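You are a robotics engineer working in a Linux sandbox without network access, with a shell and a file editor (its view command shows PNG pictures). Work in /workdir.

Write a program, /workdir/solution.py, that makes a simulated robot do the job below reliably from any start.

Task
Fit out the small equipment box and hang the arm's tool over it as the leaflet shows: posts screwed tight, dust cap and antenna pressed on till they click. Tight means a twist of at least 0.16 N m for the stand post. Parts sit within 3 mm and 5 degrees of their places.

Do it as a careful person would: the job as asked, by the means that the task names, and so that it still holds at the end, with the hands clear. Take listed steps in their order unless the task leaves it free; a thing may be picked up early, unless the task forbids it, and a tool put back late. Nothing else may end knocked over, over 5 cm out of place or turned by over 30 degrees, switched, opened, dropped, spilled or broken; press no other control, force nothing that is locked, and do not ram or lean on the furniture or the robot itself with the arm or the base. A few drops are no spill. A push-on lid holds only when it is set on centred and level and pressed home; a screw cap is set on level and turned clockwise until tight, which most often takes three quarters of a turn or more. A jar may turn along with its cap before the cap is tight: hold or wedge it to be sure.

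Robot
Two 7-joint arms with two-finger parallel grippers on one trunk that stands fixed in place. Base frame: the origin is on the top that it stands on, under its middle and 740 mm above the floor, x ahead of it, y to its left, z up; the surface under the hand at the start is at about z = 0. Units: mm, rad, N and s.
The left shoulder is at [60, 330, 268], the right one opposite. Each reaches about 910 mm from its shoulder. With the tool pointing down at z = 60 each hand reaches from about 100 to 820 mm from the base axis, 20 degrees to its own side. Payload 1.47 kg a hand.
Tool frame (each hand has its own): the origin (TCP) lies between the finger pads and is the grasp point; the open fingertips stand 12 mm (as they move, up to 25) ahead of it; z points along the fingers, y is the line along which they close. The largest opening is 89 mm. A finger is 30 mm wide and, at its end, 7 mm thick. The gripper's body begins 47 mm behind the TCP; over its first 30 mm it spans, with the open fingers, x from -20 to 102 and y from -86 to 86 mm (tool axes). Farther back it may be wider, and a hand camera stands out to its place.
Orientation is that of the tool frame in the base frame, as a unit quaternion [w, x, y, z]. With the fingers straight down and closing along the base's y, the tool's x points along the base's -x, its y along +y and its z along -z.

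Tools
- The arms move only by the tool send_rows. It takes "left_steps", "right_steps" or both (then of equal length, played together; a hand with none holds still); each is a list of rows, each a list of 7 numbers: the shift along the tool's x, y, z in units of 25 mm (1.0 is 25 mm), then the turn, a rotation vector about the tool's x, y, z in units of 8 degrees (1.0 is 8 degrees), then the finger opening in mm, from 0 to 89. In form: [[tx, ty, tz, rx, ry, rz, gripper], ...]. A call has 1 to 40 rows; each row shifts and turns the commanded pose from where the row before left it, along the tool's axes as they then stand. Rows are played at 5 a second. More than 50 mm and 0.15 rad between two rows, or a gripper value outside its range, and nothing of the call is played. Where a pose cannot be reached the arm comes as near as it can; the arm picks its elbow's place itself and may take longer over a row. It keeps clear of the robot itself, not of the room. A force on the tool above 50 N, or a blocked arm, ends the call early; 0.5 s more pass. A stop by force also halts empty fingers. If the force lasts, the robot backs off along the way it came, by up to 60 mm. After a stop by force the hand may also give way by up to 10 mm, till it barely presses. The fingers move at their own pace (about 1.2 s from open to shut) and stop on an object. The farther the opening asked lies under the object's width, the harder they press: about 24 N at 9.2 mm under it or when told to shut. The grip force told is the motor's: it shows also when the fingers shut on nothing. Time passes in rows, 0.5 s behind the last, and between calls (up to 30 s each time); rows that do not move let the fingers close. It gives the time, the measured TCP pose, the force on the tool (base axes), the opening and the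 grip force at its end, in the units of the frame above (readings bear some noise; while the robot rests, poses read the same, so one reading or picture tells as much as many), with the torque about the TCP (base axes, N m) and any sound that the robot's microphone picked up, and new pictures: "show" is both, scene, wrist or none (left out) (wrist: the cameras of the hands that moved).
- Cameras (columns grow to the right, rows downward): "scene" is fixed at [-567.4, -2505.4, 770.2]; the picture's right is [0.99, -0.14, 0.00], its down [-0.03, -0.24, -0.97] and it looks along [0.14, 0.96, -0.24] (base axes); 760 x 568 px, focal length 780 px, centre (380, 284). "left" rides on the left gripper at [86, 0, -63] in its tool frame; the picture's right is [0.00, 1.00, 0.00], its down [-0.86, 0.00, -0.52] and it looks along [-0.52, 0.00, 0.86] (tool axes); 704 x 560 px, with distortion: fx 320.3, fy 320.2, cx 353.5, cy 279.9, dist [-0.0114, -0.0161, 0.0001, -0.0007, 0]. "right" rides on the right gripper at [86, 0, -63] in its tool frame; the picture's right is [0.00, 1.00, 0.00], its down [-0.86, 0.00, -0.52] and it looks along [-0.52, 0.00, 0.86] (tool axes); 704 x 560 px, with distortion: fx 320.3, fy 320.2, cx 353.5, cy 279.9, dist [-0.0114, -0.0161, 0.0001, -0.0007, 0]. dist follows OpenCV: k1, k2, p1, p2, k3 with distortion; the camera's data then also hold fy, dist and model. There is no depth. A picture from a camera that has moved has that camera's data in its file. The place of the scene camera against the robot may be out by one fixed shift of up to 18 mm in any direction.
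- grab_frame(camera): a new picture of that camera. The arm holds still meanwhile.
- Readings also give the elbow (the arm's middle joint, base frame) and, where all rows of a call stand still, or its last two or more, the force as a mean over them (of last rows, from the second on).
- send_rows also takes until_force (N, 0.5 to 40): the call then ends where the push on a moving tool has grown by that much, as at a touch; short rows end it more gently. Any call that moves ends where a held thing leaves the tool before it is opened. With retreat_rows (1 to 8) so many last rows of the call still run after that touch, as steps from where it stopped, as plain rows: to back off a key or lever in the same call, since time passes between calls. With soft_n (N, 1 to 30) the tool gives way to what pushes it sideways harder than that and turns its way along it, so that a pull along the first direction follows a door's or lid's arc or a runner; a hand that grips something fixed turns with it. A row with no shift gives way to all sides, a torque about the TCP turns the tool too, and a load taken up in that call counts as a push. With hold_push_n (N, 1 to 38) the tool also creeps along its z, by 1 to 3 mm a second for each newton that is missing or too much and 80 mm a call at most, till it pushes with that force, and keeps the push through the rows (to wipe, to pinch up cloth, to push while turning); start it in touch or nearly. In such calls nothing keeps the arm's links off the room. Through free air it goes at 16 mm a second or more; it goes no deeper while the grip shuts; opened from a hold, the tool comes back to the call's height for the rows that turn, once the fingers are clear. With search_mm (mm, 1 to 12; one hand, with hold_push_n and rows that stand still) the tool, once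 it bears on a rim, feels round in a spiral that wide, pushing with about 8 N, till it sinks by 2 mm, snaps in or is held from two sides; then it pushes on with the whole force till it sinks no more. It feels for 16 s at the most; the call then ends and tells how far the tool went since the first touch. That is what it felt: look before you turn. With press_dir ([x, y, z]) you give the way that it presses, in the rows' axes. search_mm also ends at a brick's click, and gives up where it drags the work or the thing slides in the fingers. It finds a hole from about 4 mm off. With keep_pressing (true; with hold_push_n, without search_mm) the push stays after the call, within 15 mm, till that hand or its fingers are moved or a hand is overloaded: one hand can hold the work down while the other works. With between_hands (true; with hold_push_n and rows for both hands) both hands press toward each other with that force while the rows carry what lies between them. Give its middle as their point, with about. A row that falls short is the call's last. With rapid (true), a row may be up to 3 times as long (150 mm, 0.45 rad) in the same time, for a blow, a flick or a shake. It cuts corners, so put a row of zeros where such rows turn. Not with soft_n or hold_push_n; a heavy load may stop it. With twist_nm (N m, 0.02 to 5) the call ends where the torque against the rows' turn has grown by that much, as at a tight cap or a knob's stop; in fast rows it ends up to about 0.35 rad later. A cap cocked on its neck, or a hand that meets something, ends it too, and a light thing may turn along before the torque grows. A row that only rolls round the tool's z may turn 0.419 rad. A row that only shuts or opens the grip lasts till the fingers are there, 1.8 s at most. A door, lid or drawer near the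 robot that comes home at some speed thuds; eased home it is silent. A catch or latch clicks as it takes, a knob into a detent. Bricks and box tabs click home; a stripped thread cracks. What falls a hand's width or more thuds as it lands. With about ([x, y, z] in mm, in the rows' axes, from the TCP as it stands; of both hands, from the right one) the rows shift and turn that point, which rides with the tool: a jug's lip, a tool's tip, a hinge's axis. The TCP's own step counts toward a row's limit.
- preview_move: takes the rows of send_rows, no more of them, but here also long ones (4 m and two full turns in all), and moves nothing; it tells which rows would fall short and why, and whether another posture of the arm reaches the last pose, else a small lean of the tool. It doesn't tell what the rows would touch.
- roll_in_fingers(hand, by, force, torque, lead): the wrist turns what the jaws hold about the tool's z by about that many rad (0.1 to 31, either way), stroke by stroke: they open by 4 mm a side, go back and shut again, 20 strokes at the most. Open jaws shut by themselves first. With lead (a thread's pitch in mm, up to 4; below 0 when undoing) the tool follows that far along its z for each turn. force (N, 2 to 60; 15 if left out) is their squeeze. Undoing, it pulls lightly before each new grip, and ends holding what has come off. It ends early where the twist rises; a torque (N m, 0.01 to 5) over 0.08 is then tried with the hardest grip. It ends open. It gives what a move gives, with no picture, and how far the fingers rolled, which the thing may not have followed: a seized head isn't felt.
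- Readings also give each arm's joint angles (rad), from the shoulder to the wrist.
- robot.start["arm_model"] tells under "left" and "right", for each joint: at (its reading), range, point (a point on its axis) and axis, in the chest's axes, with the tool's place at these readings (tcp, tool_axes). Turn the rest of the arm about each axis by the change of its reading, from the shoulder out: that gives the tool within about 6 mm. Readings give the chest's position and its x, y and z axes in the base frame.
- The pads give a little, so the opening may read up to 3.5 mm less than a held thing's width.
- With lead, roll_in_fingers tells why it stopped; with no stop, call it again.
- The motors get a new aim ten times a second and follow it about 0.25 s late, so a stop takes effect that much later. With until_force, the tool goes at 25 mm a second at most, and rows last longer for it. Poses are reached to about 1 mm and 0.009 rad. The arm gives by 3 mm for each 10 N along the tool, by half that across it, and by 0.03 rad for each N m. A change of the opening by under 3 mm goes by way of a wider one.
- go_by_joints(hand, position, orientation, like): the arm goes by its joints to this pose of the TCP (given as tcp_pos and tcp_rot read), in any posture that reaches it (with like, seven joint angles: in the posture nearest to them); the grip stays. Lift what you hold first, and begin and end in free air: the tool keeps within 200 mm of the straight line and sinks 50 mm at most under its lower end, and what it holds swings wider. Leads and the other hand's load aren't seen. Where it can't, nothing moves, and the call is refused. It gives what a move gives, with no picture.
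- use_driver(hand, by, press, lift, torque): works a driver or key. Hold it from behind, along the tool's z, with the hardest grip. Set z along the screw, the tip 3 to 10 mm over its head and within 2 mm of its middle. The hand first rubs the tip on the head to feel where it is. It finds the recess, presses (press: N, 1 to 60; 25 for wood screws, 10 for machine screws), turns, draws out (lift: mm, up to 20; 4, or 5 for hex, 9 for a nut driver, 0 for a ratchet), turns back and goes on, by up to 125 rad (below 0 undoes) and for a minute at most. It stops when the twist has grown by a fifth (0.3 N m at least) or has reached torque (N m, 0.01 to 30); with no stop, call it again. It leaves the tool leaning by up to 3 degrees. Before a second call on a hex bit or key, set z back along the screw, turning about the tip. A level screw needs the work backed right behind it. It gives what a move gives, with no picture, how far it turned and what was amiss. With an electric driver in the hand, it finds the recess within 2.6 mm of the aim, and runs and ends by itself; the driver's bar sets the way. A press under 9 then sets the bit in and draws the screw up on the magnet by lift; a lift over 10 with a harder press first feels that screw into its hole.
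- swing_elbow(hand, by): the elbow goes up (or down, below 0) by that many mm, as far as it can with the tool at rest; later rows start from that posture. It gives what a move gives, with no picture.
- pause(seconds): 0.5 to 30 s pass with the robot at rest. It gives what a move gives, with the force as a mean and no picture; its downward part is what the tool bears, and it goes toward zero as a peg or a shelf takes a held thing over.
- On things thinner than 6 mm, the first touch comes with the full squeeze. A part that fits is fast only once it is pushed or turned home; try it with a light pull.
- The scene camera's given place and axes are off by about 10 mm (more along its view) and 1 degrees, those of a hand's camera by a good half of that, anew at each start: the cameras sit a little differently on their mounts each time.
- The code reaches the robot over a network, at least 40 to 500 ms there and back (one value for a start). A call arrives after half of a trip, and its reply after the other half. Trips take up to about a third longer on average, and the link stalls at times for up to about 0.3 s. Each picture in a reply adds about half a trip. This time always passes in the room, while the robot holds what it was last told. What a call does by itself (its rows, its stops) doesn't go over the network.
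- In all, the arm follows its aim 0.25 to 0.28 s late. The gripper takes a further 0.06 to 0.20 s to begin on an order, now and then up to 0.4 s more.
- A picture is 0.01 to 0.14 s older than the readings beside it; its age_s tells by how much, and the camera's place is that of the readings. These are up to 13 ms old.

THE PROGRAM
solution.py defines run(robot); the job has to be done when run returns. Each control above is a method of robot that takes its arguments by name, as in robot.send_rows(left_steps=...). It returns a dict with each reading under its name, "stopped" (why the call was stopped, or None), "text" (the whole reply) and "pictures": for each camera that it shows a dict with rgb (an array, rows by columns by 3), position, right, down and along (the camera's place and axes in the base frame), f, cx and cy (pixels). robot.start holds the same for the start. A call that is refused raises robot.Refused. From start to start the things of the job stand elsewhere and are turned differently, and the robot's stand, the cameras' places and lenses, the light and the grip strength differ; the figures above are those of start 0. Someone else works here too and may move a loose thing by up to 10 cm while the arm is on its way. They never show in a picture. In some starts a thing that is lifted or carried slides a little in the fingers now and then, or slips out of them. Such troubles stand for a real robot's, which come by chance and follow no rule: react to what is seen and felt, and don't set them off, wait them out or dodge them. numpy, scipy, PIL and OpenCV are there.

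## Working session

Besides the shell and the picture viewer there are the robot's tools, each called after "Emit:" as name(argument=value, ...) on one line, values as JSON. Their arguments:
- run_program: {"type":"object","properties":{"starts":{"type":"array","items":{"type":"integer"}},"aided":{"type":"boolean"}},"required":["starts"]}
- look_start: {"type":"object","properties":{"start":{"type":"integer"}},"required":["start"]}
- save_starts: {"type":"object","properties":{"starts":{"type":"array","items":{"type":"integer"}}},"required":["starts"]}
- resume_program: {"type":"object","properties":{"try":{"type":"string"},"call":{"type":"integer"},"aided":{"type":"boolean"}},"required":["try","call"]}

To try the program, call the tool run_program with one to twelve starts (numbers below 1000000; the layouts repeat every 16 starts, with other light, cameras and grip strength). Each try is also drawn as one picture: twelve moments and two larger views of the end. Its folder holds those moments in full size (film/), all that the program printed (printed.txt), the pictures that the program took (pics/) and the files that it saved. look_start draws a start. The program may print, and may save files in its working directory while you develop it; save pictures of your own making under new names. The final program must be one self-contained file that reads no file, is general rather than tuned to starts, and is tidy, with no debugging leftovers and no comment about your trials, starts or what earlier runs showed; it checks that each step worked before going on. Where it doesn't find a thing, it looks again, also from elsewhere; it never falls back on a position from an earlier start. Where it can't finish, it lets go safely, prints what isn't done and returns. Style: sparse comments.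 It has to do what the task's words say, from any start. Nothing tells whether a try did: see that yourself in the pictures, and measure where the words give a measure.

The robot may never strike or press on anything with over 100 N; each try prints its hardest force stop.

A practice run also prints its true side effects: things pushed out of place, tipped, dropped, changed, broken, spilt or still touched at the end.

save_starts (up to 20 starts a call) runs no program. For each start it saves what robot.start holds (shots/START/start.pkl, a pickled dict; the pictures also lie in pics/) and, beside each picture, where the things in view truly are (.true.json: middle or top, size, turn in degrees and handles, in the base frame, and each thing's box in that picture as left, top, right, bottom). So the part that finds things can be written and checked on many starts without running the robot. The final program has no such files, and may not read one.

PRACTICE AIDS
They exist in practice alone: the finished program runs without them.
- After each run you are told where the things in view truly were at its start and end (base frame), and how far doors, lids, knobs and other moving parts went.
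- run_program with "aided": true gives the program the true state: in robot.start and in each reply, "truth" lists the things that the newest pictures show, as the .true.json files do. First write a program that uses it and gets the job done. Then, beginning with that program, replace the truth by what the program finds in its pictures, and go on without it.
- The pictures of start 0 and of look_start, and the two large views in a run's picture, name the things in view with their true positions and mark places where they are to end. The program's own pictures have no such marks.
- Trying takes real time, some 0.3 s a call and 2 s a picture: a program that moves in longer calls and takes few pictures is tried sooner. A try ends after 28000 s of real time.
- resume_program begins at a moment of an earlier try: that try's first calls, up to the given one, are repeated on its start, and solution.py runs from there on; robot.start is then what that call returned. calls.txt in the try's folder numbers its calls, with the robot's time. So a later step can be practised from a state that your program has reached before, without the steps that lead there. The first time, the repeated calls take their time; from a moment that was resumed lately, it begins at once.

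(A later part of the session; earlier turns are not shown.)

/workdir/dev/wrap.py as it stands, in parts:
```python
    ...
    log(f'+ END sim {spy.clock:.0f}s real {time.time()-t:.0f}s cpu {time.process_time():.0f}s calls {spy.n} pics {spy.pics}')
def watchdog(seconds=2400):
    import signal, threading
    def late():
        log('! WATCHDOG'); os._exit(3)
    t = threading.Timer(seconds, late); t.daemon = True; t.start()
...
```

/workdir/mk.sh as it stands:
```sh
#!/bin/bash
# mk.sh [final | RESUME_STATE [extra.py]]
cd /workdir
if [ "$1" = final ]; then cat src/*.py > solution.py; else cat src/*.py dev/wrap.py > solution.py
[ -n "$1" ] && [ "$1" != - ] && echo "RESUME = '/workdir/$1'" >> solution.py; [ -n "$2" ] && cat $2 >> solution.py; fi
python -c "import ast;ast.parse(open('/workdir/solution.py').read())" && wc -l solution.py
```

```bash
cd /workdir; cat src/80_job.py
```

```text
# ---------------------------------------------------------------- the job

class Job:

    def __init__(self, robot):
        self.link = Link(robot)
        self.hands = [Hand(self.link, name) for name in HANDS]
        self.bench = Bench(self.hands)
        self.scout, self.checked = Scout(self.bench), set()

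    # ------------------------------------------------------------ taking up and setting down

    def doubt(self, thing):
        """Looks for a thing that seems to have been moved; the plan at hand ends there."""
        if thing not in self.checked:
            self.checked.add(thing)
            self.look_for(thing)
            raise Changed(f"the {thing.name} may have been moved")

    def check_round(self, view, spot):
        """Makes sure that the things about a spot are still where they were."""
        for thing in self.bench.things:
            near = not thing.lost and np.linalg.norm(thing.middle - spot) < 200 + thing.kind.shape.radius
            if near and self.scout.belied(thing, [view]):
                self.doubt(thing)

    def look_for(self, thing):
        for hand in self.hands:
            if hand.pose[2, 3] < 250:
                hand.line(up(hand.aim, 60), until_force=6)
        self.scout.hunt(thing)

    def approach(self, thing, stance):
        """Brings the open fingers round a thing, looking on the way; gives the pose aimed at."""
        hand, grasp = stance.hand, stance.grasp
        hand.grip(grasp.opening)
        self.bench.travel(hand, stance.behind)
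        try:
            for backs in ((32,), (14, 0)):
                view = hand.look()
                known = thing.base and self.scout.confirm(thing.base, view)
                if self.scout.refit(thing, view) < (BELIED + 0.05 if known else LIKELY):
                    raise Trouble(f"the {thing.name} is not where it was")
                if backs[-1]:
                    self.check_round(view, thing.middle)
                target = thing.pose @ stance.spin @ grasp.pose
                if max(gap(target, stance.pose)) > 4:
                    raise Changed(f"the {thing.name} lies differently")
                if not hand.feel(*(target @ shift(z=-d) for d in backs), step=15, force=6):
                    hand.failed.append(stance.pose)
                    raise Trouble(f"the fingers did not get to the {thing.name}")
        except Trouble:
            if gap(hand.pose, stance.pose)[0] < Stance.BACK - 10:
                hand.line(stance.pose @ shift(z=-Stance.BACK), step=15)
            raise
        return target

    def take(self, thing, stance):
        hand, grasp = stance.hand, stance.grasp
        target = self.approach(thing, stance)
        hand.grip(0)
        if abs(hand.width - grasp.width) > (3 if grasp.exact else 0.7 * grasp.width):
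            hand.failed.append(stance.pose)
            hand.grip(grasp.opening)
            self.back_off(hand)
            raise Trouble(f"the fingers did not close well on the {thing.name}")
        offset = (inverse(target) @ hand.pose)[:3, 3] * (1, 0, 1)
        if thing.name == "post" and thing.base is self.bench.the("box") and grasp.exact:
            self.unscrew(hand)
        hand.load, source = thing, (thing.pose, thing.base)
        hand.grasp = Grasp(grasp.pose @ shift(*offset), hand.width, grasp.cost, grasp.exact)
        if not hand.line(up(hand.aim, LIFT), step=15, until_force=15):
            hand.feel(target, step=5, force=3)
            self.release(hand, *source)
            raise Trouble(f"the {thing.name} did not come up")

    @staticmethod
    def unscrew(hand):
        for _ in range(2):
            if "come off" in hand.roll(-14):
                break
        hand.grip(0)

    def back_off(self, hand):
        hand.line(hand.aim @ shift(z=-15), hand.aim @ shift(z=-Stance.BACK), step=15)

    def release(self, hand, pose, base):
        thing, hand.load = hand.load, None
        hand.grip(max(hand.grasp.width + 9, hand.width))
        thing.put(pose, base)
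        self.back_off(hand)

    def lay(self, hand, pose, stance):
        """Sets the held thing down on the table."""
        thing = hand.load
        self.bench.travel(hand, stance.above)
        view = hand.look()
        self.check_round(view, pose[:3, 3])
        if thing.name != "pin":
            self.scout.refit_load(hand, view)
        target = pose @ stance.spin @ hand.grasp.pose
        hand.feel(up(target, 20), up(target, -3), step=6, force=3)
        self.release(hand, pose, None)
        if self.scout.refit(thing, hand.look(), 10) < SURE:
            self.look_for(thing)

    def put_down(self, hand):
        """Sets the held thing down wherever that can be done."""
        for pose in itertools.chain(*self.bench.free_places(hand.load)):
            stance = self.bench.stance(hand, hand.load, hand.grasp, pose, LIFT, 25)
            try:
                if stance:
                    return self.lay(hand, pose, stance)
            except (Blocked, Changed):
                if not hand.load:
                    return None
        raise Hopeless(f"there is no place to set the {hand.load.name} down")

    # ------------------------------------------------------------ fitting

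    def aim_at(self, hand, seat, stance):
        """Looks at the seat and at the held thing; gives the pose in which the hand would seat it."""
        view = hand.look()
        self.scout.refit_load(hand, view)
        for name in dict.fromkeys(("box", seat.base)):
            if not self.scout.confirm(self.bench.the(name), view):
                self.doubt(self.bench.the(name))
        target = self.bench.goal(seat) @ stance.spin @ hand.grasp.pose
        if max(gap(target, stance.pose)) > 8:
            raise Changed(f"the {seat.name} or its seat has shifted")
        return target

    def insert(self, hand, seat, stance):
        """Lowers the held thing onto its seat, feeling for the way in where it has to."""
        self.bench.travel(hand, stance.above)
        target = self.aim_at(hand, seat, stance)
        hand.feel(up(target, seat.entry + 14))
        target = self.aim_at(hand, seat, stance)
        self.link.snapped = False
        heights = [seat.entry + 8, seat.entry + 3, *range(seat.entry - 15, 20, -20), -3]
        hand.feel(*(up(target, height) for height in heights), step=4)

        def short(by):
            return not self.link.snapped and hand.pose[2, 3] - target[2, 3] > by + THREAD * (seat.name == "post")

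        if short(1.5):
            hand.press(9)
        if short(3):
            hand.press(10, search_mm=4)
        if short(3):
            hand.line(up(hand.aim, target[2, 3] + seat.rise - hand.aim[2, 3]), step=10, until_force=15)
            raise Changed(f"the {seat.name} did not go in")

    def fasten(self, hand, seat):
        """Screws or presses the held thing home, where it needs that; tells whether it is fast."""
        for by in (18, 6, 8) if seat.name == "post" else ():
            hand.roll(by, torque=TIGHT)
            if hand.twist(TIGHT):
                return True
        for force in (10, 16, 22) if seat.name in ("antenna", "cap") else ():
            if not self.link.snapped:
                hand.press(force)
        return seat.name != "post"

    def deliver(self, hand, seat, stance):
        thing = hand.load
        for _ in range(3):
            try:
                self.insert(hand, seat, stance)
                break
            except (Blocked, Changed) as trouble:
                hand.failed += [stance.pose] * isinstance(trouble, Blocked)
                stance = self.bench.stance(hand, thing, hand.grasp, self.bench.goal(seat), seat.rise, 25)
                if not stance:
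                    raise Trouble(f"the {thing.name} cannot be brought to its seat") from trouble
        else:
            raise Trouble(f"the {thing.name} does not go in")
        fast = self.fasten(hand, seat)
        pose = self.bench.goal(seat) @ stance.spin
        self.release(hand, pose, self.bench.the(seat.base))
        if not fast or seat.name in ("antenna", "cap") and not self.link.snapped:
            raise Trouble(f"the {thing.name} is not fast")
        if not self.scout.seated(thing, pose, [hand.look()]):
            views = self.scout.look_from(self.scout.viewpoints(thing.middle, 3, self.scout.others(thing), 200))
            self.scout.confirm(self.bench.the("box"), views[0])
            if not self.scout.seated(thing, self.bench.goal(seat) @ stance.spin, views):
                raise Trouble(f"the {thing.name} is not in its place")
        thing.seat = seat

    def next_move(self, seat):
        """The thing to fetch for a seat, its next carry, and the seat if that goes straight there."""
        goal, things = self.bench.goal(seat), self.bench.loose(seat.name)
        things = [thing for thing in things if thing.rides(self.bench.the("box"))] or things
        best, limit = (things[0], None), 30
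        for thing in things:
            plan = self.bench.plan(thing, thing.pose, goal, seat.rise, limit)
            if plan:
                best, limit = (thing, plan), plan.cost
        for thing in things if limit > EASY else ():
            plan = self.bench.relay(thing, goal, seat.rise, limit if best[1] else 50, self.bench)
            if plan:
                return thing, plan, None
        return *best, seat

    def carry(self, thing, plan, seat=None):
        """Carries a thing to its seat or to another place; after trouble the hands are empty and all is found."""
        hand = plan.take.hand
        try:
            self.take(thing, plan.take)
            if seat:
                self.deliver(hand, seat, plan.leave)
            else:
                self.lay(hand, plan.goal, plan.leave)
        except Trouble as trouble:
            if isinstance(trouble, Blocked) and not hand.load:
                hand.failed.append(plan.take.pose)
            elif hand.load or not isinstance(trouble, Changed):
                self.recover(hand, thing)

    def recover(self, hand, thing):
        try:
            if hand.load:
                return self.put_down(hand)
        except Trouble:
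            pass
        return self.look_for(thing)

    def fit(self, seat):
        self.checked.clear()
        for _ in range(8):
            thing, plan, to_seat = self.next_move(seat)
            if not plan:
                break
            self.carry(thing, plan, to_seat)
            if thing.seat:
                return
        raise Hopeless(f"the {seat.name} could not be fitted")

    def free_pins(self):
        """Moves aside those pins that the finished stand would leave hard to get at."""
        later, seat = copy.copy(self.bench), SEATS[-1]
        later.things = [thing for thing in self.bench.things if thing.name == "pin" or thing.name not in HOLDS]
        for other in SEATS[:-2]:
            later.things.append(Thing(KINDS[other.name]))
            later.things[-1].put(later.goal(other))
        goal = later.goal(seat)
        for pin in self.bench.loose("pin"):
            for _ in range(4):
                direct = later.plan(pin, pin.pose, goal, seat.rise, 30)
                if direct and direct.cost < EASY:
                    break
                late = later.relay(pin, goal, seat.rise, direct.cost if direct else 50, later) or direct
                early = self.bench.relay(pin, goal, seat.rise, late.cost if late else 50, later)
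                if not early:
                    break
                self.carry(pin, early)

    def inspect(self):
        """Looks the whole stand over; what is not in its place counts as not fitted."""
        box = self.bench.the("box")
        views = self.scout.look_from(self.scout.viewpoints(apply(box.pose, (0, 0, 130)), 4, []))
        for view in views:
            self.scout.confirm(box, view)
        for thing in self.bench.riders(box):
            score, shown = match(thing.kind.shape, thing.pose, views, self.bench.solids(thing))
            if thing.seat and score < BELIED and shown > 0.35:
                thing.seat = None
                self.look_for(thing)

    def work(self):
        self.scout.take_stock()
        self.free_pins()
        for _ in range(2):
            for seat in self.bench.open_seats():
                self.fit(seat)
            self.inspect()
            if not self.bench.open_seats():
                break

    def finish(self):
        """Lets go of anything still held, low over the table if it has no better place, and clears the hands away."""
        for hand in self.hands:
            try:
                if hand.load:
                    hand.feel(up(hand.aim, -hand.aim[2, 3]), force=4)
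                    self.release(hand, hand.load_pose, None)
            except Trouble:
                hand.grip(89)
        for hand in self.hands:
            try:
                self.bench.park(hand)
            except Trouble:
                hand.line(up(hand.aim, 100), until_force=6)


def run(robot):
    job = Job(robot)
    try:
        job.work()
    except (Trouble, Hopeless, robot.Refused) as reason:
        print(f"Stopped: {reason}.")
    job.finish()
    undone = [seat.name for seat in job.bench.open_seats()]
    print(f"Not fitted: {', '.join(undone)}." if undone else "The box is fitted out and the tool hangs over it.")
```

```bash
cd /workdir; sed -i 's/def watchdog(seconds=2400)/def watchdog(seconds=3600)/' dev/wrap.py; cat src/60_hand.py; cat src/70_scout.py
```

```text
# ---------------------------------------------------------------- working a hand

HOP = 0.4  # rad; with a load, longer moves by the joints are refused where the wrist is nearly straight


class Trouble(Exception):
    """Something did not go as planned; the step may be tried again."""


class Blocked(Trouble):
    """An arm could not get where it was sent."""


class Changed(Trouble):
    """Things no longer stand as the plan had them."""


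class Hopeless(Exception):
    """The job cannot go on."""


class Link:
    """The robot's controls, its last reply, and whether the last thing heard was a part snapping home."""

    def __init__(self, robot):
        self.robot, self.reading, self.snapped = robot, robot.start, False

    def call(self, control, **arguments):
        reply = getattr(self.robot, control)(**arguments)
        for sound in re.findall("snap|click|pop", " ".join(re.findall("heard:.*", reply.get("text", "")))):
            self.snapped = sound != "pop"
        if "left_tcp_pos" in reply:
            self.reading = reply
        return reply


class Hand(Arm):
    """An arm with its gripper and camera, what it was last told, and what it holds."""

    def __init__(self, link, name):
        super().__init__(link.reading, name)
        self.link, self.camera, self.failed = link, Camera(), []
        self.side = np.sign(self.points[0, 1])
        self.aim, self.opening = self.pose, 89
        self.load = self.grasp = None
        self.parked = self.posture(shift(390, 520 * self.side, 400) @ turn(Z, 120 * self.side) @ DOWN)

    def read(self, key):
        return self.link.reading[f"{self.name}_{key}"]

    @property
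    def pose(self):
        w, x, y, z = self.read("tcp_rot")
        return frame(self.read("tcp_pos"), Rotation.from_quat([x, y, z, w]).as_matrix())

    @property
    def joints(self):
        return np.array(self.read("joint angles"))

    @property
    def width(self):
        return min(max(round(self.read("grip_width")), 0), 89)

    @property
    def load_pose(self):
        return self.pose @ inverse(self.grasp.pose)

    @property
    def skin(self):
        """Points on the hand and on what it holds."""
        points = hand_skin(self.width, 15)
        if self.load:
            points = np.vstack([points, apply(inverse(self.grasp.pose), self.load.kind.shape.skin(15))])
        return points

    def posture(self, pose):
        (postures,), (strains,) = self.postures(pose[None])
        return postures[strains.argmin()] if strains.min() < np.inf else None

    def doubt(self, pose):
        """A cost for poses near those that this hand has failed at."""
        gaps = (gap(pose, other) for other in self.failed)
        return sum(2 + 10 * (angle < 20) for distance, angle in gaps if distance < 30)

    def look(self):
        view = View(self.link.call("grab_frame", camera=self.name)["pictures"][self.name], self.camera, POLE)
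        view.robot_parts = POLE + [(gripper(self.width), view.hand_pose)]
        return view

    def send(self, rows, **options):
        return self.link.call("send_rows", **{f"{self.name}_steps": rows}, show="none", **options)

    def grip(self, opening):
        self.opening = min(opening, 89)
        self.send([[0, 0, 0, 0, 0, 0, self.opening]])

    def check_load(self):
        """Follows the load, and tells if it has left the fingers."""
        if not self.load:
            return
        self.load.put(self.load_pose)
        if abs(self.width - self.grasp.width) > 3:
            self.grip(0)
            if self.width < 4:
                thing, self.load = self.load, None
                thing.lost = True
                raise Trouble(f"the {thing.name} slipped out of the fingers")
            self.grasp = Grasp(self.grasp.pose, self.width, self.grasp.cost, self.grasp.exact)

    def line(self, *poses, step=25, **options):
        """Goes straight through these poses; tells whether it got to the last."""
        rows, last = [], self.aim
        for pose in poses:
            distance, angle = gap(last, pose)
            n = max(1, math.ceil(distance / step), math.ceil(angle / 6))
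            twist = rotvec(last[:3, :3].T @ pose[:3, :3]) / n
            for k in range(n):
                axes = last[:3, :3] @ Rotation.from_rotvec(twist * k).as_matrix()
                move = axes.T @ (pose[:3, 3] - last[:3, 3]) / n
                rows.append([*(move / 25).tolist(), *(np.degrees(twist) / 8).tolist(), self.opening])
            last = pose
        replies = (self.send(rows[k:k + 40], **options) for k in range(0, len(rows), 40))
        arrived = not any(reply["stopped"] or "out of reach" in reply["text"] for reply in replies)
        self.aim = last if arrived else self.pose
        self.check_load()
        return arrived

    def feel(self, *poses, step=10, force=5):
        """Goes from pose to pose until it touches something, making up for the error seen at each."""
        lag = np.zeros(3)
        for pose in poses:
            if not self.line(shift(*lag) @ pose, step=step, until_force=force):
                return False
            lag = np.clip(lag + 0.7 * (pose - self.pose)[:3, 3], -2.5, 2.5)
        return True

    def press(self, force, **options):
        """Pushes straight down with so many newtons, and then eases any sideways strain."""
        self.send([[0, 0, 0, 0, 0, 0, self.opening]] * 4, hold_push_n=force,
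                  press_dir=(-self.pose[2, :3]).tolist(), **options)
        self.aim = self.pose
        self.check_load()
        for _ in range(3):
            strain = np.multiply(self.read("wrist_force"), (1, 1, 0))
            if np.linalg.norm(strain) > 4:
                self.line(shift(*0.2 * strain) @ self.aim)
                self.aim = self.pose

    def roll(self, by, **options):
        reply = self.link.call("roll_in_fingers", hand=self.name, by=by, force=30,
                               lead=math.copysign(PITCH, by), **options)
        self.aim, self.opening = self.pose, self.width
        return reply["text"]

    def twist(self, torque):
        """Turns what the fingers grip slowly clockwise; tells whether it resists with this torque."""
        self.grip(0)
        reply = self.send([[0, 0, 0, 0, 0, 0.2, 0]] * 30, twist_nm=torque)
        self.aim = self.pose
        return "torque grew" in (reply["stopped"] or "") or self.read("moment")[2] > 0.85 * torque

    def by_joints(self, pose, q):
        x, y, z, w = Rotation.from_matrix(pose[:3, :3]).as_quat().tolist()
        try:
            self.link.call("go_by_joints", hand=self.name, position=pose[:3, 3].tolist(),
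                           orientation=[w, x, y, z], like=q.tolist())
        except self.link.robot.Refused:
            return False
        self.aim = pose if gap(self.pose, pose)[0] < 10 else self.pose
        return True

    def swing(self, start, q):
        """Follows a straight move of the joints, in parts where the arm would stray; tells whether it got there."""
        stride = math.inf if not self.load else 3 * HOP if min(start[5], q[5]) > 0.5 else HOP
        path = self.forward(np.linspace(start, q, 9))[0]
        places, size = path[:, :3, 3], np.abs(q - start).max()
        stray = np.linalg.norm(places - np.linspace(places[0], places[-1], 9), axis=1).max()
        whole = size < stride and stray < 140 and places[:, 2].min() > places[[0, -1], 2].min() - 30
        if not (whole and self.by_joints(path[-1], q)):
            if size > HOP:
                via = max((start + s * (q - start) for s in (0.5, 0.4, 0.6)), key=lambda v: min(abs(v[5]), 0.4))
                return self.swing(start, via) and self.swing(via, q)
            self.line(*path[2::2])
        stopped = self.link.reading["stopped"]
        self.check_load()
        if stopped:
            raise Blocked(f"the {self.name} arm was stopped on its way")
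        return gap(self.pose, path[-1])[0] < 10 and np.abs(self.joints - q).max() < 1.2


# ---------------------------------------------------------------- looking

# the left camera's places for a survey of the bench, with the hand's heading and lean
SURVEY = (((520, 400, 470), 90, 20), ((540, 330, 480), 170, 5), ((420, 110, 480), 180, 20),
          ((330, 130, 450), 140, -5), ((230, 110, 470), 230, 20), ((260, 480, 470), 200, 15),
          ((330, 300, 470), 290, 0))
STOCK = ("box", "leaflet", "peg block", "cradle", "post", "post", "antenna", "bridge", "tool",
         "round nest", "oblong nest", "cap", "pin", "pin")
# how well pictures bear out a pose that is wrong, that may be right, that is right, and that cannot be bettered
BELIED, LIKELY, SURE, CLEAR = 0.18, 0.33, 0.45, 0.7


def around(thing, margin):
    reach = thing.kind.shape.radius + margin
    return thing.middle[:2] - reach, thing.middle[:2] + reach


class Scout:
    """Finds out with the hands' cameras what stands where."""

    def __init__(self, bench):
        self.bench, self.hands = bench, bench.hands

    def others(self, thing):
        return self.bench.solids(*self.bench.riders(thing)) + self.bench.fixed

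    def look_from(self, stops):
        views = []
        for hand, q in stops:
            try:
                if q is not None:
                    self.bench.travel(hand, q)
                    views.append(hand.look())
            except Blocked:
                continue
        return views

    def survey(self, aside=np.eye(4)):
        return self.look_from(
            (hand, hand.posture(shift(x, y * hand.side, z) @ turn(Z, yaw * hand.side) @ aside @ turn(Y, tilt)
                                @ DOWN @ frame(-MOUNT[:3, 3])))
            for hand in self.hands for (x, y, z), yaw, tilt in SURVEY)

    def viewpoints(self, spot, count, blockers, distance=290):
        """Hands and postures that see a spot from well spread sides."""
        poses = np.array([frame(spot) @ turn(Z, yaw) @ turn(Y, tilt) @ DOWN @ shift(50, 0, -distance)
                          for tilt in (10, -10, 30) for yaw in range(0, 360, 45)])
        options, chosen = [], []
        for hand in self.hands:
            for pose, postures, strains in zip(poses, *hand.postures(poses)):
                q, eye = postures[strains.argmin()], apply(pose, MOUNT[:3, 3])
                if strains.min() < 4 and self.bench.room(hand, [q, q], True) >= Bench.MARGIN:
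                    blocked = hidden(spot + np.array([[0, 0, 5]]), eye, blockers, 0)[0]
                    options.append((strains.min() + 3 * blocked + 3 * bool(hand.load), hand, q, eye))

        def cost(option):
            strain, hand, _, eye = option
            return strain + sum(max(4 - np.linalg.norm(eye - e) / 40, 0) + 0.5 * (h is not hand)
                                for _, h, _, e in chosen)

        while options and len(chosen) < count:
            chosen.append(options.pop(int(np.argmin([cost(option) for option in options]))))
        return sorted(((hand, q) for _, hand, q, _ in chosen), key=lambda stop: (stop[0].name, stop[1][6]))

    def take_stock(self):
        for hand in self.hands:
            hand.line(up(hand.aim, max(410 - hand.aim[2, 3], 0)), step=40)
        views = self.survey()
        calibrate(views)
        for hand in self.hands:
            balance(hand.camera, [view for view in views if view.camera is hand.camera])
        self.bench.things = [Thing(KINDS[name]) for name in STOCK]
        votes = Votes(views)
        self.bench.table = votes.table()
        for thing in self.bench.things:
            self.locate(thing, votes)
        self.comb()

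    def candidates(self, thing, votes):
        """Scores and poses of a thing, and what it would stand on, the likeliest places first."""
        kind, others, views = thing.kind, self.others(thing), votes.views
        box, block = self.bench.the("box"), self.bench.the("peg block")
        if thing.base and not thing.lost:
            yield *settle(kind, thing.pose, views, others, 4, thing.rides(box)), thing.base
        if kind.name in ("post", "antenna") and not block.lost:
            poses = [block.pose @ shift(*peg, 26) for peg in PEGS]
            free = [T for T in poses if clearance(apply(T, [(0, 0, 30)]), others, 10)[0] > 5]
            yield *max((settle(kind, T, views, others, 1.5) for T in free), key=first), block
        for seat in self.bench.open_seats():
            base = self.bench.the(seat.base)
            if seat.name == kind.name and thing.local is not None and base.rides(box) and not box.lost:
                poses = (up(self.bench.goal(seat), height) for height in (3, 11))
                yield *max((settle(kind, T, views, others, 5, True) for T in poses), key=first), base
        yield *self.lying_at(0, kind, votes, others), None
        for base, height in ((box, LID), (block, 26)):
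            if kind.name in HOLDS and not base.lost:
                yield *self.lying_at(height, kind, votes, others), base

    @staticmethod
    def lying_at(height, kind, votes, others):
        best = find(kind, up(kind.rest, height), votes, others)
        for fall in kind.falls if best[0] < CLEAR else ():
            score, pose = find(kind, up(fall, height), votes, others, True)
            if score:
                afloat = abs(apply(pose, kind.shape.skin(4))[:, 2].min() - height)
                best = max(best, (score - 0.05 - 0.03 * max(afloat - 3, 0), pose), key=first)
        return best

    def locate(self, thing, votes):
        best = 0.0, None, None
        for found in self.candidates(thing, votes):
            best = max(best, found, key=first)
            if best[0] > SURE:
                break
        thing.lost = best[0] < LIKELY
        if not thing.lost:
            thing.put(*best[1:])

    def belied(self, thing, views):
        """Whether pictures show a loose thing's place well, but not the thing."""
        if thing.lost or thing.seat or any(hand.load is thing for hand in self.hands):
            return False
        score, shown = match(thing.kind.shape, thing.pose, views, self.bench.solids(thing) + self.bench.fixed)
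        return score < BELIED and shown > 0.35

    def review(self, views, patch, wanted=None):
        """Locates anew what is lost or has been moved."""
        votes = Votes(views, patch)
        for thing in self.bench.things:
            if thing is wanted or thing.lost or self.belied(thing, views):
                self.locate(thing, votes)

    def comb(self):
        """Looks over the whole bench again, from other places each time, until all is found."""
        things = self.bench.things
        for aside in (shift(20, 0, -20) @ turn(Z, 25), shift(-20, 0, -40) @ turn(Z, -25)):
            if any(thing.lost for thing in things):
                self.review(self.survey(aside), BENCH)
        for thing in [thing for thing in things if thing.lost]:
            if thing.name not in ("leaflet", "cradle"):
                raise Hopeless(f"the {thing.name} is nowhere to be seen")
            things.remove(thing)

    def hunt(self, thing):
        """Finds a thing anew: around where it last was, and then all over the bench."""
        spot = thing.middle * (1, 1, thing.rides(self.bench.the("box")))
        views = self.look_from(self.viewpoints(spot, 4, self.others(thing)))
        self.review(views, around(thing, 200), thing)
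        self.comb()

    def refit(self, thing, view, size=5):
        """Corrects a loose thing's pose from a close picture; tells how well that bears it out."""
        score, pose = settle(thing.kind, thing.pose, [view], self.others(thing), size)
        if score < CLEAR and not thing.base:
            farther = find(thing.kind, thing.pose, Votes([view], around(thing, 110)), self.others(thing))
            if farther[0] > max(score + 0.1, SURE):
                score, pose = farther
        if score > LIKELY:
            thing.put(pose, thing.base)
        return score

    def confirm(self, thing, view):
        """Corrects the well known pose of a thing and what is fitted to it: a little, unless it has clearly changed."""
        kind, pose, others = thing.kind, thing.pose, self.others(thing)
        group = Group([(part.kind.shape, inverse(pose) @ part.pose)
                       for part in self.bench.riders(thing) if not part.lost])
        kept = polish(group, pose, [view], others, freedom(kind, pose, 0.15))
        moved = seek(group, pose, [view], others, freedom(kind, pose, 5))
        moved = polish(group, moved, [view], others, freedom(kind, pose, 3))
        (score, shown), (gain, _) = (match(group, T, [view], others) for T in (kept, moved))
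        if max(score, gain) > LIKELY:
            thing.put(moved if gain > score + 0.12 else kept, thing.base)
        return max(score, gain) > BELIED or shown < 0.05

    def refit_load(self, hand, view):
        """Corrects how a thing sits in the fingers: a little, unless it has clearly slid or swung about the pads."""
        tool, grasp, shape = view.hand_pose, hand.grasp, hand.load.kind.shape
        pose, across = tool @ inverse(grasp.pose), tool[:3, 1]
        middle = apply(pose, shape.middle)
        aside, away = np.cross(across, unit(middle - view.eye)), unit(middle - view.eye)
        slides = np.c_[[0.3 * across, 1.5 * aside, away], np.zeros((3, 3))]
        arm = middle - apply(tool, (0, 0, fingertip(grasp.width) - 7))
        swing = 2 * np.r_[np.cross(across, arm) * math.radians(1), across]
        fit = polish(shape, pose, [view], [], slides * [[1], [0.3], [0.1]])
        best = match(shape, fit, [view], [])[0], fit
        for moves in (slides, np.vstack([slides, swing])):
            for reach in (4, 12) if best[0] < LIKELY else (4,):
                fit = polish(shape, seek(shape, pose, [view], [], reach * moves), [view], [], moves)
                score = match(shape, fit, [view], [])[0]
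                if score > max(best[0] + 0.12, LIKELY):
                    best = score, fit
        if best[0] > LIKELY:
            hand.grasp = Grasp(inverse(best[1]) @ tool, grasp.width, grasp.cost, grasp.exact)
            hand.load.put(best[1])
        return best[0]

    def seated(self, thing, pose, views):
        """Whether pictures show a thing at its seat, neither beside nor above it. Notes where it is."""
        kind, others, fits = thing.kind, self.bench.solids(thing) + self.bench.fixed, []
        play = 2.5 if kind.name == "tool" else 1
        for height in (0, 5, 10, 15):
            T = seek(kind.shape, up(pose, height), views, others, freedom(kind, pose, play))
            T = polish(kind.shape, T, views, others, freedom(kind, pose, play / 5))
            astray = max(gap(T, up(pose, height))[0] - 1.5 * play, 0)
            fits.append((match(kind.shape, T, views, others)[0] - 0.1 * astray - 0.03 * bool(height), height, T))
        score, height, T = max(fits, key=first)
        thing.put(T, thing.base)
        return score > LIKELY and not height
```

```bash
cd /workdir; cat src/50_plan.py
```

```text
# ---------------------------------------------------------------- ways to hold things

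class Grasp:
    """The TCP's pose in a thing's frame, the thing's width there, and how much the grasp is to be avoided.

    A grasp that is not exact will do to set a thing down elsewhere, but not to fit it.
    """

    def __init__(self, pose, width, cost, exact=True):
        self.pose, self.width, self.cost, self.exact = pose, round(width), cost, exact
        self.opening = self.width + 10


# where a thing is gripped: the spot, the heading of the pads, the width, how far up the pads it lies, a cost
HOLDS = {"post": [((0, 0, 88), 0, 26.4, 14, 0)],
         "antenna": [((0, 0, 70), 0, 10.3, 16, 0)],
         "cap": [((0, 0, 11), 0, 25, 8, 0)],
         "round nest": [((0, 0, 20), 0, 50, 13, 0)],
         "oblong nest": [((0, 0, 20), 0, 44.6, 13, 0), ((0, 0, 20), 90, 76.6, 13, 2)],
         "bridge": [((0, 0, 7), 0, 55.7, 4.5, 0), ((40, 0, 7), 0, 55.7, 4.5, 3), ((-40, 0, 7), 0, 55.7, 4.5, 3),
                    ((66, 0, 7), 90, 74, 4.5, 4), ((-66, 0, 7), 90, 74, 4.5, 4)],
         "tool": [((0, 0, 116), yaw, 43.2, 12, 0) for yaw in range(0, 180, 30)],
         "pin": [((0, 0, 11), 0, 16, 6, 0)]}


def skewed_pin_grasps():
    skin = PIN.skin(1.5)
    for tilt, skew, side in itertools.product((-105, -90, -75, 75, 90, 105),
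                                              (-80, -70, -40, -20, 20, 40, 70, 80, 90), (0, -5, 5)):
        pose = shift(z=11 * (abs(skew) < 45)) @ turn(Y, tilt) @ DOWN @ turn(Z, skew) @ shift(side)
        x, y, _ = apply(inverse(pose), skin).T
        low, high = y[np.abs(x) < 15].min(), y[np.abs(x) < 15].max()
        for depth in (6, 4):
            cost = 8 + abs(abs(tilt) - 90) / 10 + abs(side) / 3 + 12 / depth + (45 - abs(abs(skew) - 45)) / 8
            yield Grasp(pose @ shift(0, (low + high) / 2, depth - fingertip(high - low)), high - low, cost, False)


@lru_cache(None)
def grasps(name):
    """All grasps of a kind of thing, the best first."""
    shape, found = KINDS[name].shape, list(skewed_pin_grasps()) if name == "pin" else []
    for spot, yaw, width, best, cost in HOLDS[name]:
        tips = np.array([(x, 0, fingertip(width)) for x in (-15, 15)])
        depths = {best} | {depth for depth in (10, 6, 4) if depth < best - 1}
        for tilt, depth, side in itertools.product(range(-120, 121, 15), depths, (0, -8, 8, -11, 11)):
            pose = frame(spot) @ turn(Z, yaw) @ turn(Y, tilt) @ DOWN @ shift(side, 0, depth - fingertip(width))
            slant = min(abs(tilt), abs(abs(tilt) - 90) + 30) / 10
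            blind = 4 * (apply(pose, MOUNT[:3, 3])[2] < spot[2])
            grasp = Grasp(pose, width, cost + slant + blind + (side / 8) ** 4 + 12 / depth - 12 / best,
                          name != "post" or tilt == side == 0)
            on_flange = name == "tool" and apply(pose, tips)[:, 2].min() < 103.5
            if not on_flange and shape.distance(apply(pose, hand_skin(grasp.opening, 8))).min() > 3:
                found.append(grasp)
    return sorted(found, key=lambda grasp: grasp.cost)


class Thing:
    """A thing and its pose, which follows the thing that it stands on."""

    def __init__(self, kind):
        self.kind, self.name, self.lost = kind, kind.name, True
        self.base = self.local = self.seat = None

    def put(self, pose, base=None):
        self.base, self.local, self.lost = base, inverse(base.pose) @ pose if base else pose, False

    def rides(self, other):
        return self is other or bool(self.base and self.base.rides(other))

    @property
    def pose(self):
        return self.base.pose @ self.local if self.base else self.local

    @property
    def middle(self):
        return apply(self.pose, self.kind.shape.middle)


class Stance:
    """How a hand stands to take a thing up or set it down, with the postures behind and above it."""

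    BACK = 80

    def __init__(self, hand, grasp, spin, pose, postures, cost):
        self.hand, self.grasp, self.spin, self.pose, self.cost = hand, grasp, spin, pose, cost
        self.at, self.behind, self.above = postures


Plan = namedtuple("Plan", "take leave goal cost")


# ---------------------------------------------------------------- keeping clear

class Bench:
    """What stands where, and how the arms get about between it."""

    MARGIN = 30
    WALLS = [(Shape(block(300, 400, -100, 1500)), shift(x, side * y))
             for x, y in ((-430, 800), (-150, 1170)) for side in (1, -1)]

    def __init__(self, hands):
        self.hands, self.things, self.table = hands, [], None
        self.random = np.random.default_rng(0)
        self.fixed = POLE + [hand.foot for hand in hands]

    def solids(self, *but):
        return [(thing.kind.shape, thing.pose) for thing in self.things if not thing.lost and thing not in but]

    def the(self, name):
        return next(thing for thing in self.things if thing.name == name)

    def goal(self, seat):
        return self.the(seat.base).pose @ seat.pose

    def open_seats(self):
        return [seat for seat in SEATS if not any(thing.seat is seat for thing in self.things)]

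    def loose(self, name):
        return [thing for thing in self.things if thing.name == name and not thing.seat]

    def riders(self, base):
        return [thing for thing in self.things if thing.rides(base)]

    def robot_room(self, hand, q, points, parked):
        """How far an arm keeps from the things, and it and the hand's points from where the robot won't go."""
        other = self.hands[1 - self.hands.index(hand)]
        balls, n = hand.balls(q), hand.UPPER
        upper, lower = balls[:, :n], balls[:, n:]
        arm = np.minimum(clearance(lower, self.solids(hand.load), 90), lower[..., 2]) - hand.GIRTHS[n:]
        points = np.concatenate([points, lower], 1)
        girths = np.r_[np.zeros(points.shape[1] - len(arm[0])), hand.GIRTHS[n:]]
        own = (np.linalg.norm(points[:, :, None] - upper[:, None], axis=3) - hand.GIRTHS[:n]).min(2)
        own = np.minimum(own, clearance(points, [hand.foot], 110)) - 12
        own[:, -len(arm[0]):-4] = np.inf
        apart = clearance(points, other.body(tuple(other.parked if parked else other.joints)), 140) - 48
        robot = np.minimum(np.minimum(own, apart), clearance(points, POLE + self.WALLS, 90)) - girths
        return np.minimum(arm.min(1), robot.min(1))

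    def stance(self, hand, thing, grasp, pose, rise, limit):
        """The best stance cheaper than the limit for holding a thing that stands at this pose."""
        solids = self.solids(thing) + self.fixed
        spins = spins_by(thing.kind.symmetry or (15 if lean(pose) < 45 else 7.5))
        targets = pose @ spins @ grasp.pose
        shut, wide = hand_skin(grasp.width, 8), hand_skin(grasp.opening, 6)
        use = (np.abs(targets[:, 2, 1]) < 0.2) & (targets[:, 2, 2] < 0.1)
        use[use] = (apply(targets[use], shut)[..., 2] > np.where(shut[:, 2] < -35, 20, 1.2)).all(1)
        if use.any():
            use[use] = clearance(apply(targets[use], shut), solids, 3).min(1) > 1.5
        if not use.any():
            return None
        spins, targets = spins[use], targets[use]
        postures, strains = hand.postures(targets)
        strains += np.array([[15 * abs(target[2, 1]) + hand.doubt(target)] for target in targets])
        which, coarse = np.nonzero(strains < limit)[0], hand_skin(grasp.opening, 20)
        if not len(which):
            return None
        postures, strains = postures[strains < limit], strains[strains < limit]
        floors = strains + crowded(self.robot_room(hand, postures, apply(targets[which], coarse), True), 6, 30)
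        best, crowding = None, {}
        for k in np.argsort(floors):
            i = which[k]
            if floors[k] >= limit:
                break
            backs = targets[i] @ [shift(z=-d) for d in (0, 12, 25, 50, Stance.BACK)]
            rises = [shift(z=d) for d in np.linspace(0, rise, 4)] @ targets[i]
            if i not in crowding:
                points = np.vstack([*apply(backs, wide), *apply(rises, shut)])
                touches = clearance(points, solids, 2).min() < 1.5
                crowding[i] = np.inf if touches else crowded(clearance(points + 10 * Z, solids, 12).min(), 1, 12)
            if floors[k] + crowding[i] >= limit:
                continue
            ends = np.array([targets[i], backs[-1], rises[-1]])
            q, strain = hand.solve(ends, postures[k])
            if np.abs(q - q[0]).max() < 1:
                room = self.robot_room(hand, q, apply(ends, coarse), True).min()
                cost = strains[k] + strain.max() - strain[0] + crowding[i] + crowded(room, 6, 30)
                if cost < limit:
                    best, limit = Stance(hand, grasp, spins[i], targets[i], q, cost), cost
        return best

    def plan(self, thing, source, goal, rise, limit, exact=True):
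        """The cheapest way to take a thing up at the source and set it down at the goal."""
        best = None
        for grasp, hand in itertools.product(grasps(thing.kind.name), self.hands):
            spare = limit - grasp.cost
            if spare < 1 + limit / 5:
                break
            take = (grasp.exact or not exact) and self.stance(hand, thing, grasp, source, LIFT, spare)
            leave = take and self.stance(hand, thing, grasp, goal, rise, spare - take.cost)
            if leave:
                limit = grasp.cost + take.cost + leave.cost
                best = Plan(take, leave, goal, limit)
        return best

    def free_places(self, thing):
        """Roomy spots on the table, near the thing and within easy reach; for each, its poses there."""
        kind = thing.kind
        spots = np.mgrid[200:601:20, -560:561:20, 0:1].reshape(3, -1).T.astype(float)
        spots = spots[clearance(spots, [self.table], 1) < -80 - kind.shape.radius]
        room = clearance(spots + 20 * Z, self.solids(thing) + self.fixed, 85 + kind.shape.radius)
        reach = np.min([np.linalg.norm(spots - hand.foot[1][:3, 3], axis=1) for hand in self.hands], 0)
        merit = room - 0.1 * np.linalg.norm(spots - thing.middle, axis=1) - 0.3 * np.abs(reach - 350)
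        merit[room < min(45 + kind.shape.radius, 20 + room.max() / 1.5)] = -np.inf
        yaws = range(0, 360 if lean(kind.rest) > 1 else kind.symmetry or 1, 90)
        for _ in range(4):
            if merit.max() > -np.inf:
                spot = spots[merit.argmax()]
                merit[np.linalg.norm(spots - spot, axis=1) < 200] = -np.inf
                yield [frame(spot) @ turn(Z, yaw) @ kind.rest for yaw in yaws]

    def relay(self, thing, goal, rise, limit, later):
        """A way to set the thing down elsewhere, from where it goes to its goal on the bench as it is later."""
        best = None
        for poses in self.free_places(thing):
            for pose in poses:
                onward = later.plan(thing, pose, goal, rise, min(limit - 1, 14))
                there = onward and self.plan(thing, thing.pose, pose, LIFT, limit - onward.cost, False)
                if there:
                    best, limit = there, there.cost + onward.cost
            if best:
                break
        return best

    def room(self, hand, way, parked=False):
        """The least room along straight moves of the joints through these postures."""
        q = np.vstack([np.linspace(a, b, 2 + int(np.abs(b - a).max() / 0.07)) for a, b in zip(way, way[1:])])
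        points = apply(hand.forward(q)[0], hand.skin)
        things = clearance(points, self.solids(hand.load), self.MARGIN).min()
        spare = self.robot_room(hand, q, points, parked).min()
        return min(things, points[..., 2].min(), self.MARGIN * (spare - 2) / 6)

    def shaft(self, hand, q):
        """Postures one above the other from this one up, as far as the way is clear."""
        way, need = [q], min(self.room(hand, [q, q]) - 3, 5)
        pose = hand.forward(q[None])[0]
        while pose[0, 2, 3] < 460:
            pose = shift(z=40) @ pose
            (above,), (strain,) = hand.solve(pose, way[-1])
            if strain == np.inf or np.abs(above - way[-1]).max() > 0.6 or self.room(hand, [way[-1], above]) < need:
                break
            way.append(above)
        return way

    def route(self, hand, goal, detour=False):
        """Postures that lead the arm to the goal: up, across with room to spare, and down."""
        start = hand.joints
        if not detour and self.room(hand, [start, goal]) >= self.MARGIN:
            return [start, goal]
        shafts = self.shaft(hand, start), self.shaft(hand, goal)
        heights = [hand.forward(np.array(shaft))[0][:, 2, 3] for shaft in shafts]
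        levels = [*np.arange(min(h[0] for h in heights) + 20, 480, 40), np.inf]
        for level in [self.random.choice(levels)] if detour else levels:
            ends = [s[:1 + min((h < level).sum(), len(s) - 1)] for s, h in zip(shafts, heights)]
            up, down = ([*end[:-1:3], end[-1]] for end in ends)
            if not detour and self.room(hand, [up[-1], down[-1]]) >= self.MARGIN:
                return up + down[::-1]
        across = self.detour(hand, up[-1], down[-1])
        return across and up[:-1] + across + down[-2::-1]

    def detour(self, hand, start, goal):
        """A way between two postures, found by branching out from both of them at random."""
        need = min(self.MARGIN, *(self.room(hand, [q, q]) - 3 for q in (start, goal)))
        random, trees = self.random, ([[start]], [[goal]])

        def closest(tree, q):
            return min(tree, key=lambda way: np.linalg.norm(way[-1] - q) + 0.5 * len(way))

        for k in range(600):
            spread = min(0.2 + k / 100, 1.2) * np.array([1, 1, 0.3, 1, 1, 1, 1])
            via = start + random.uniform(0.1, 0.9) * (goal - start) + random.uniform(-spread, spread)
            via = np.clip(via, hand.low + 0.4, hand.high - 0.4)
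            if abs(via[5]) < 0.5 or via[3] < 0.7 or self.room(hand, [via, via]) < need:
                continue
            ways = [closest(tree, via) for tree in trees]
            clear = [self.room(hand, [way[-1], via]) >= need for way in ways]
            if all(clear):
                return ways[0] + [via] + ways[1][::-1]
            for tree, way in itertools.compress(zip(trees, ways), clear):
                tree.append(way + [via])
        return None

    def follow(self, hand, q):
        for attempt in range(8):
            way = self.route(hand, q, attempt > 0)
            if way and all(hand.swing(a, b) for a, b in zip(way, way[1:])):
                return
            if not way and attempt > 1:
                break
        raise Blocked(f"the {hand.name} arm found no way")

    def park(self, hand):
        if np.abs(hand.joints - hand.parked).max() > 0.3:
            self.follow(hand, hand.parked)

    def travel(self, hand, q):
        """Takes a hand to a posture, with the other one out of the way."""
        self.park(self.hands[1 - self.hands.index(hand)])
        self.follow(hand, q)


LIFT, EASY = 60, 12


@lru_cache(None)
def spins_by(step):
    return np.array([turn(Z, angle) for angle in np.arange(0, 360, step)])


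def crowded(room, least, ample):
    """The cost of having so little room."""
    return np.where(room < least, np.inf, 8 * (np.maximum(ample - room, 0) / (ample - least)) ** 2)
```

```bash
cd /workdir; ./mk.sh
```

```text
1977 solution.py
```

Emit:
run_program(starts=[38,44,32,39,41,33], aided=true)

```text
start 38: the program ran to its end; ended at 854 s after 395 calls; force stops 0; side effects: none; picture: runs/027_start38/film.png
truly, at the start (base frame, mm): small round nest middle [7.0, 226.0, 27.0], turned 57.0 degrees; small oblong nest middle [30.0, -150.0, 27.0], turned 104.0 degrees; tool bridge middle [312.0, 223.0, 6.0], turned -2.0 degrees; gripper tool middle [331.0, 363.0, 39.0], turned -38.0 degrees; stub antenna middle [312.0, -258.0, 77.0], turned -110.0 degrees; stand post middle [373.0, -237.0, 88.0], turned -110.0 degrees; stand post middle [346.0, -312.0, 88.0], turned -110.0 degrees; tool stand leaflet middle [530.0, 2.0, 133.0], turned -90.0 degrees; small equipment box middle [260.0, 10.0, 50.0], turned -90.0 degrees; transit cradle middle [219.0, 372.0, 53.0], turned -125.0 degrees; peg block middle [312.0, -258.0, 19.0], turned -110.0 degrees
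truly, at the end (base frame, mm): small round nest middle [211.0, 108.0, 97.0], turned 86.0 degrees; small oblong nest middle [210.0, -78.0, 97.0], turned 90.0 degrees; red lock pin middle [295.0, -34.0, 195.0], turned -168.0 degrees; red lock pin middle [295.0, 56.0, 195.0], turned -17.0 degrees; tool bridge middle [296.0, 10.0, 181.0], turned -90.0 degrees; gripper tool middle [295.0, 11.0, 158.0], turned 90.0 degrees; yellow dust cap middle [202.0, 18.0, 98.0], turned -176.0 degrees; stub antenna middle [330.0, -123.0, 127.0], turned -105.0 degrees; stand post middle [296.0, 95.0, 132.0], turned -79.0 degrees; stand post middle [296.0, -75.0, 132.0], turned -39.0 degrees; transit cradle middle [219.0, 372.0, 53.0], turned -125.0 degrees
The box is fitted out and the tool hangs over it.

start 44: the program ran to its end; ended at 850 s after 395 calls; force stops 0; side effects: none; picture: runs/027_start44/film.png
truly, at the start (base frame, mm): small round nest middle [44.0, 130.0, 27.0], turned 108.0 degrees; small oblong nest middle [215.0, -45.0, 27.0], turned -79.0 degrees; red lock pin middle [224.0, -157.0, 8.0], turned 34.0 degrees; tool bridge middle [389.0, 241.0, 6.0], turned -8.0 degrees; gripper tool middle [170.0, 89.0, 65.0], turned -102.0 degrees; yellow dust cap middle [543.0, 339.0, 10.0], turned -150.0 degrees; stub antenna middle [293.0, -279.0, 77.0], turned -116.0 degrees; stand post middle [356.0, -265.0, 88.0], turned -116.0 degrees; stand post middle [321.0, -337.0, 88.0], turned -116.0 degrees; small equipment box middle [360.0, 10.0, 50.0], turned -90.0 degrees; tool stand leaflet middle [603.0, -74.0, 133.0], turned -92.0 degrees; peg block middle [293.0, -279.0, 19.0], turned -116.0 degrees; transit cradle middle [340.0,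 370.0, 53.0], turned -90.0 degrees
truly, at the end (base frame, mm): small round nest middle [311.0, 108.0, 97.0], turned -58.0 degrees; small oblong nest middle [310.0, -77.0, 97.0], turned -90.0 degrees; red lock pin middle [396.0, -35.0, 195.0], turned 167.0 degrees; red lock pin middle [395.0, 54.0, 195.0], turned -14.0 degrees; tool bridge middle [396.0, 9.0, 181.0], turned 90.0 degrees; gripper tool middle [396.0, 9.0, 158.0], turned 90.0 degrees; yellow dust cap middle [302.0, 18.0, 98.0], turned 135.0 degrees; stub antenna middle [430.0, -123.0, 127.0], turned -90.0 degrees; stand post middle [396.0, 95.0, 132.0], turned -65.0 degrees; stand post middle [396.0, -75.0, 132.0], turned -49.0 degrees; transit cradle middle [340.0, 370.0, 53.0], turned -90.0 degrees
The box is fitted out and the tool hangs over it.

start 32: the program ran to its end; ended at 753 s after 333 calls; force stops 0; side effects: none; picture: runs/027_start32/film.png
truly, at the start (base frame, mm): small round nest middle [206.0, 51.0, 27.0], turned -157.0 degrees; small oblong nest middle [196.0, -168.0, 27.0], turned -98.0 degrees; red lock pin middle [260.0, -417.0, 8.0], turned 78.0 degrees; red lock pin middle [193.0, -300.0, 8.0], turned 92.0 degrees; tool bridge middle [364.0, 141.0, 6.0], turned -9.0 degrees; gripper tool middle [121.0, 198.0, 65.0], turned 66.0 degrees; yellow dust cap middle [552.0, 174.0, 10.0], turned 166.0 degrees; stub antenna middle [403.0, -354.0, 77.0], turned -98.0 degrees; stand post middle [458.0, -322.0, 88.0], turned -98.0 degrees; stand post middle [447.0, -401.0, 88.0], turned -98.0 degrees; peg block middle [403.0, -354.0, 19.0], turned -98.0 degrees; small equipment box middle [360.0, -90.0, 50.0], turned -90.0 degrees; transit cradle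 middle [340.0, 270.0, 53.0], turned -90.0 degrees; tool stand leaflet middle [621.0, -88.0, 133.0], turned -87.0 degrees
truly, at the end (base frame, mm): small round nest middle [310.0, 8.0, 97.0], turned -142.0 degrees; small oblong nest middle [310.0, -179.0, 97.0], turned -90.0 degrees; red lock pin middle [396.0, -44.0, 195.0], turned 77.0 degrees; red lock pin middle [396.0, -135.0, 195.0], turned -171.0 degrees; tool bridge middle [396.0, -90.0, 181.0], turned -90.0 degrees; gripper tool middle [396.0, -89.0, 158.0], turned -90.0 degrees; yellow dust cap middle [302.0, -82.0, 98.0], turned 1.0 degrees; stub antenna middle [430.0, -223.0, 127.0], turned -105.0 degrees; stand post middle [396.0, -175.0, 132.0], turned -64.0 degrees; stand post middle [396.0, -5.0, 132.0], turned -40.0 degrees; peg block middle [403.0, -354.0, 19.0], turned -98.0 degrees; transit cradle middle [340.0, 270.0, 53.0], turned -90.0 degrees
The box is fitted out and the tool hangs over it.

start 39: the program ran to its end; ended at 717 s after 322 calls; force stops 0; side effects: none; picture: runs/027_start39/film.png
truly, at the start (base frame, mm): small round nest middle [202.0, 131.0, 27.0], turned -56.0 degrees; small oblong nest middle [204.0, -211.0, 27.0], turned 41.0 degrees; red lock pin middle [412.0, -369.0, 8.0], turned -138.0 degrees; red lock pin middle [161.0, -25.0, 8.0], turned -14.0 degrees; tool bridge middle [391.0, 253.0, 6.0], turned 1.0 degrees; gripper tool middle [204.0, 426.0, 65.0], turned -106.0 degrees; yellow dust cap middle [102.0, 229.0, 10.0], turned 122.0 degrees; stub antenna middle [392.0, -246.0, 77.0], turned -96.0 degrees; stand post middle [446.0, -212.0, 88.0], turned -96.0 degrees; stand post middle [437.0, -291.0, 88.0], turned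 -96.0 degrees; peg block middle [392.0, -246.0, 19.0], turned -96.0 degrees; tool stand leaflet middle [604.0, -43.0, 133.0], turned -84.0 degrees; small equipment box middle [360.0, 10.0, 50.0], turned -90.0 degrees; transit cradle middle [340.0, 370.0, 53.0], turned -90.0 degrees
truly, at the end (base frame, mm): small round nest middle [311.0, 108.0, 97.0], turned -11.0 degrees; small oblong nest middle [310.0, -78.0, 97.0], turned 90.0 degrees; red lock pin middle [396.0, -35.0, 195.0], turned -174.0 degrees; red lock pin middle [397.0, 56.0, 195.0], turned -20.0 degrees; tool bridge middle [396.0, 10.0, 181.0], turned -90.0 degrees; gripper tool middle [396.0, 10.0, 158.0], turned -90.0 degrees; yellow dust cap middle [302.0, 18.0, 98.0], turned 92.0 degrees; stub antenna middle [430.0, -123.0, 127.0], turned -120.0 degrees; stand post middle [396.0, -75.0, 132.0], turned -84.0 degrees; stand post middle [396.0, 95.0, 132.0], turned -49.0 degrees; transit cradle middle [340.0, 370.0, 53.0], turned -90.0 degrees
The box is fitted out and the tool hangs over it.

start 41: the program ran to its end; ended at 709 s after 363 calls; force stops 0; side effects: none; picture: runs/027_start41/film.png
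truly, at the start (base frame, mm): small round nest middle [183.0, -73.0, 27.0], turned 9.0 degrees; small oblong nest middle [522.0, -452.0, 27.0], turned 30.0 degrees; red lock pin middle [209.0, -559.0, 8.0], turned 134.0 degrees; red lock pin middle [184.0, -230.0, 8.0], turned 70.0 degrees; tool bridge middle [400.0, 40.0, 6.0], turned -6.0 degrees; gripper tool middle [115.0, 98.0, 65.0], turned 110.0 degrees; stub antenna middle [361.0, -489.0, 77.0], turned -65.0 degrees; stand post middle [389.0, -432.0, 88.0], turned -65.0 degrees; stand post middle [423.0, -504.0, 88.0], turned -65.0 degrees; small equipment box middle [360.0, -190.0, 50.0], turned -90.0 degrees; peg block middle [361.0, -489.0, 19.0], turned -65.0 degrees; tool stand leaflet middle [631.0, -181.0, 133.0], turned -89.0 degrees; transit cradle middle [340.0, 170.0, 53.0], turned -90.0 degrees
truly, at the end (base frame, mm): small round nest middle [310.0, -92.0, 97.0], turned 10.0 degrees; small oblong nest middle [310.0, -278.0, 97.0], turned 90.0 degrees; red lock pin middle [397.0, -144.0, 195.0], turned 8.0 degrees; red lock pin middle [396.0, -234.0, 195.0], turned -177.0 degrees; tool bridge middle [396.0, -189.0, 181.0], turned 90.0 degrees; gripper tool middle [396.0, -189.0, 158.0], turned -90.0 degrees; yellow dust cap middle [302.0, -182.0, 98.0], turned 104.0 degrees; stub antenna middle [430.0, -323.0, 127.0], turned -45.0 degrees; stand post middle [396.0, -275.0, 132.0], turned -19.0 degrees; stand post middle [396.0, -105.0, 132.0], turned -4.0 degrees; peg block middle [361.0, -489.0, 19.0], turned -65.0 degrees
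The box is fitted out and the tool hangs over it.

start 33: the program ran to its end; ended at 870 s after 381 calls; force stops 0; side effects: none; picture: runs/027_start33/film.png
truly, at the start (base frame, mm): small oblong nest middle [363.0, -519.0, 27.0], turned 55.0 degrees; red lock pin middle [195.0, -249.0, 8.0], turned 88.0 degrees; red lock pin middle [494.0, -355.0, 8.0], turned 18.0 degrees; tool bridge middle [345.0, 152.0, 6.0], turned -2.0 degrees; gripper tool middle [73.0, 141.0, 65.0], turned -110.0 degrees; yellow dust cap middle [203.0, 232.0, 10.0], turned -68.0 degrees; stub antenna middle [290.0, -369.0, 77.0], turned -101.0 degrees; stand post middle [347.0, -339.0, 88.0], turned -101.0 degrees; stand post middle [332.0, -418.0, 88.0], turned -101.0 degrees; small equipment box middle [360.0, -90.0, 50.0], turned -90.0 degrees; peg block middle [290.0, -369.0, 19.0], turned -101.0 degrees; tool stand leaflet middle [609.0, -52.0, 133.0], turned -97.0 degrees; transit cradle middle [340.0, 270.0, 53.0], turned -90.0 degrees
truly, at the end (base frame, mm): small round nest middle [310.0, 8.0, 97.0], turned -49.0 degrees; small oblong nest middle [310.0, -178.0, 97.0], turned -90.0 degrees; red lock pin middle [397.0, -44.0, 195.0], turned 59.0 degrees; red lock pin middle [395.0, -134.0, 195.0], turned 175.0 degrees; tool bridge middle [396.0, -89.0, 181.0], turned -90.0 degrees; gripper tool middle [396.0, -89.0, 158.0], turned -91.0 degrees; yellow dust cap middle [302.0, -82.0, 98.0], turned -8.0 degrees; stub antenna middle [430.0, -223.0, 127.0], turned -90.0 degrees; stand post middle [396.0, -175.0, 132.0], turned -34.0 degrees; stand post middle [396.0, -5.0, 132.0], turned -39.0 degrees; peg block middle [290.0, -369.0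, 19.0], turned -101.0 degrees; transit cradle middle [340.0, 270.0, 53.0], turned -90.0 degrees
The box is fitted out and the tool hangs over it.
```

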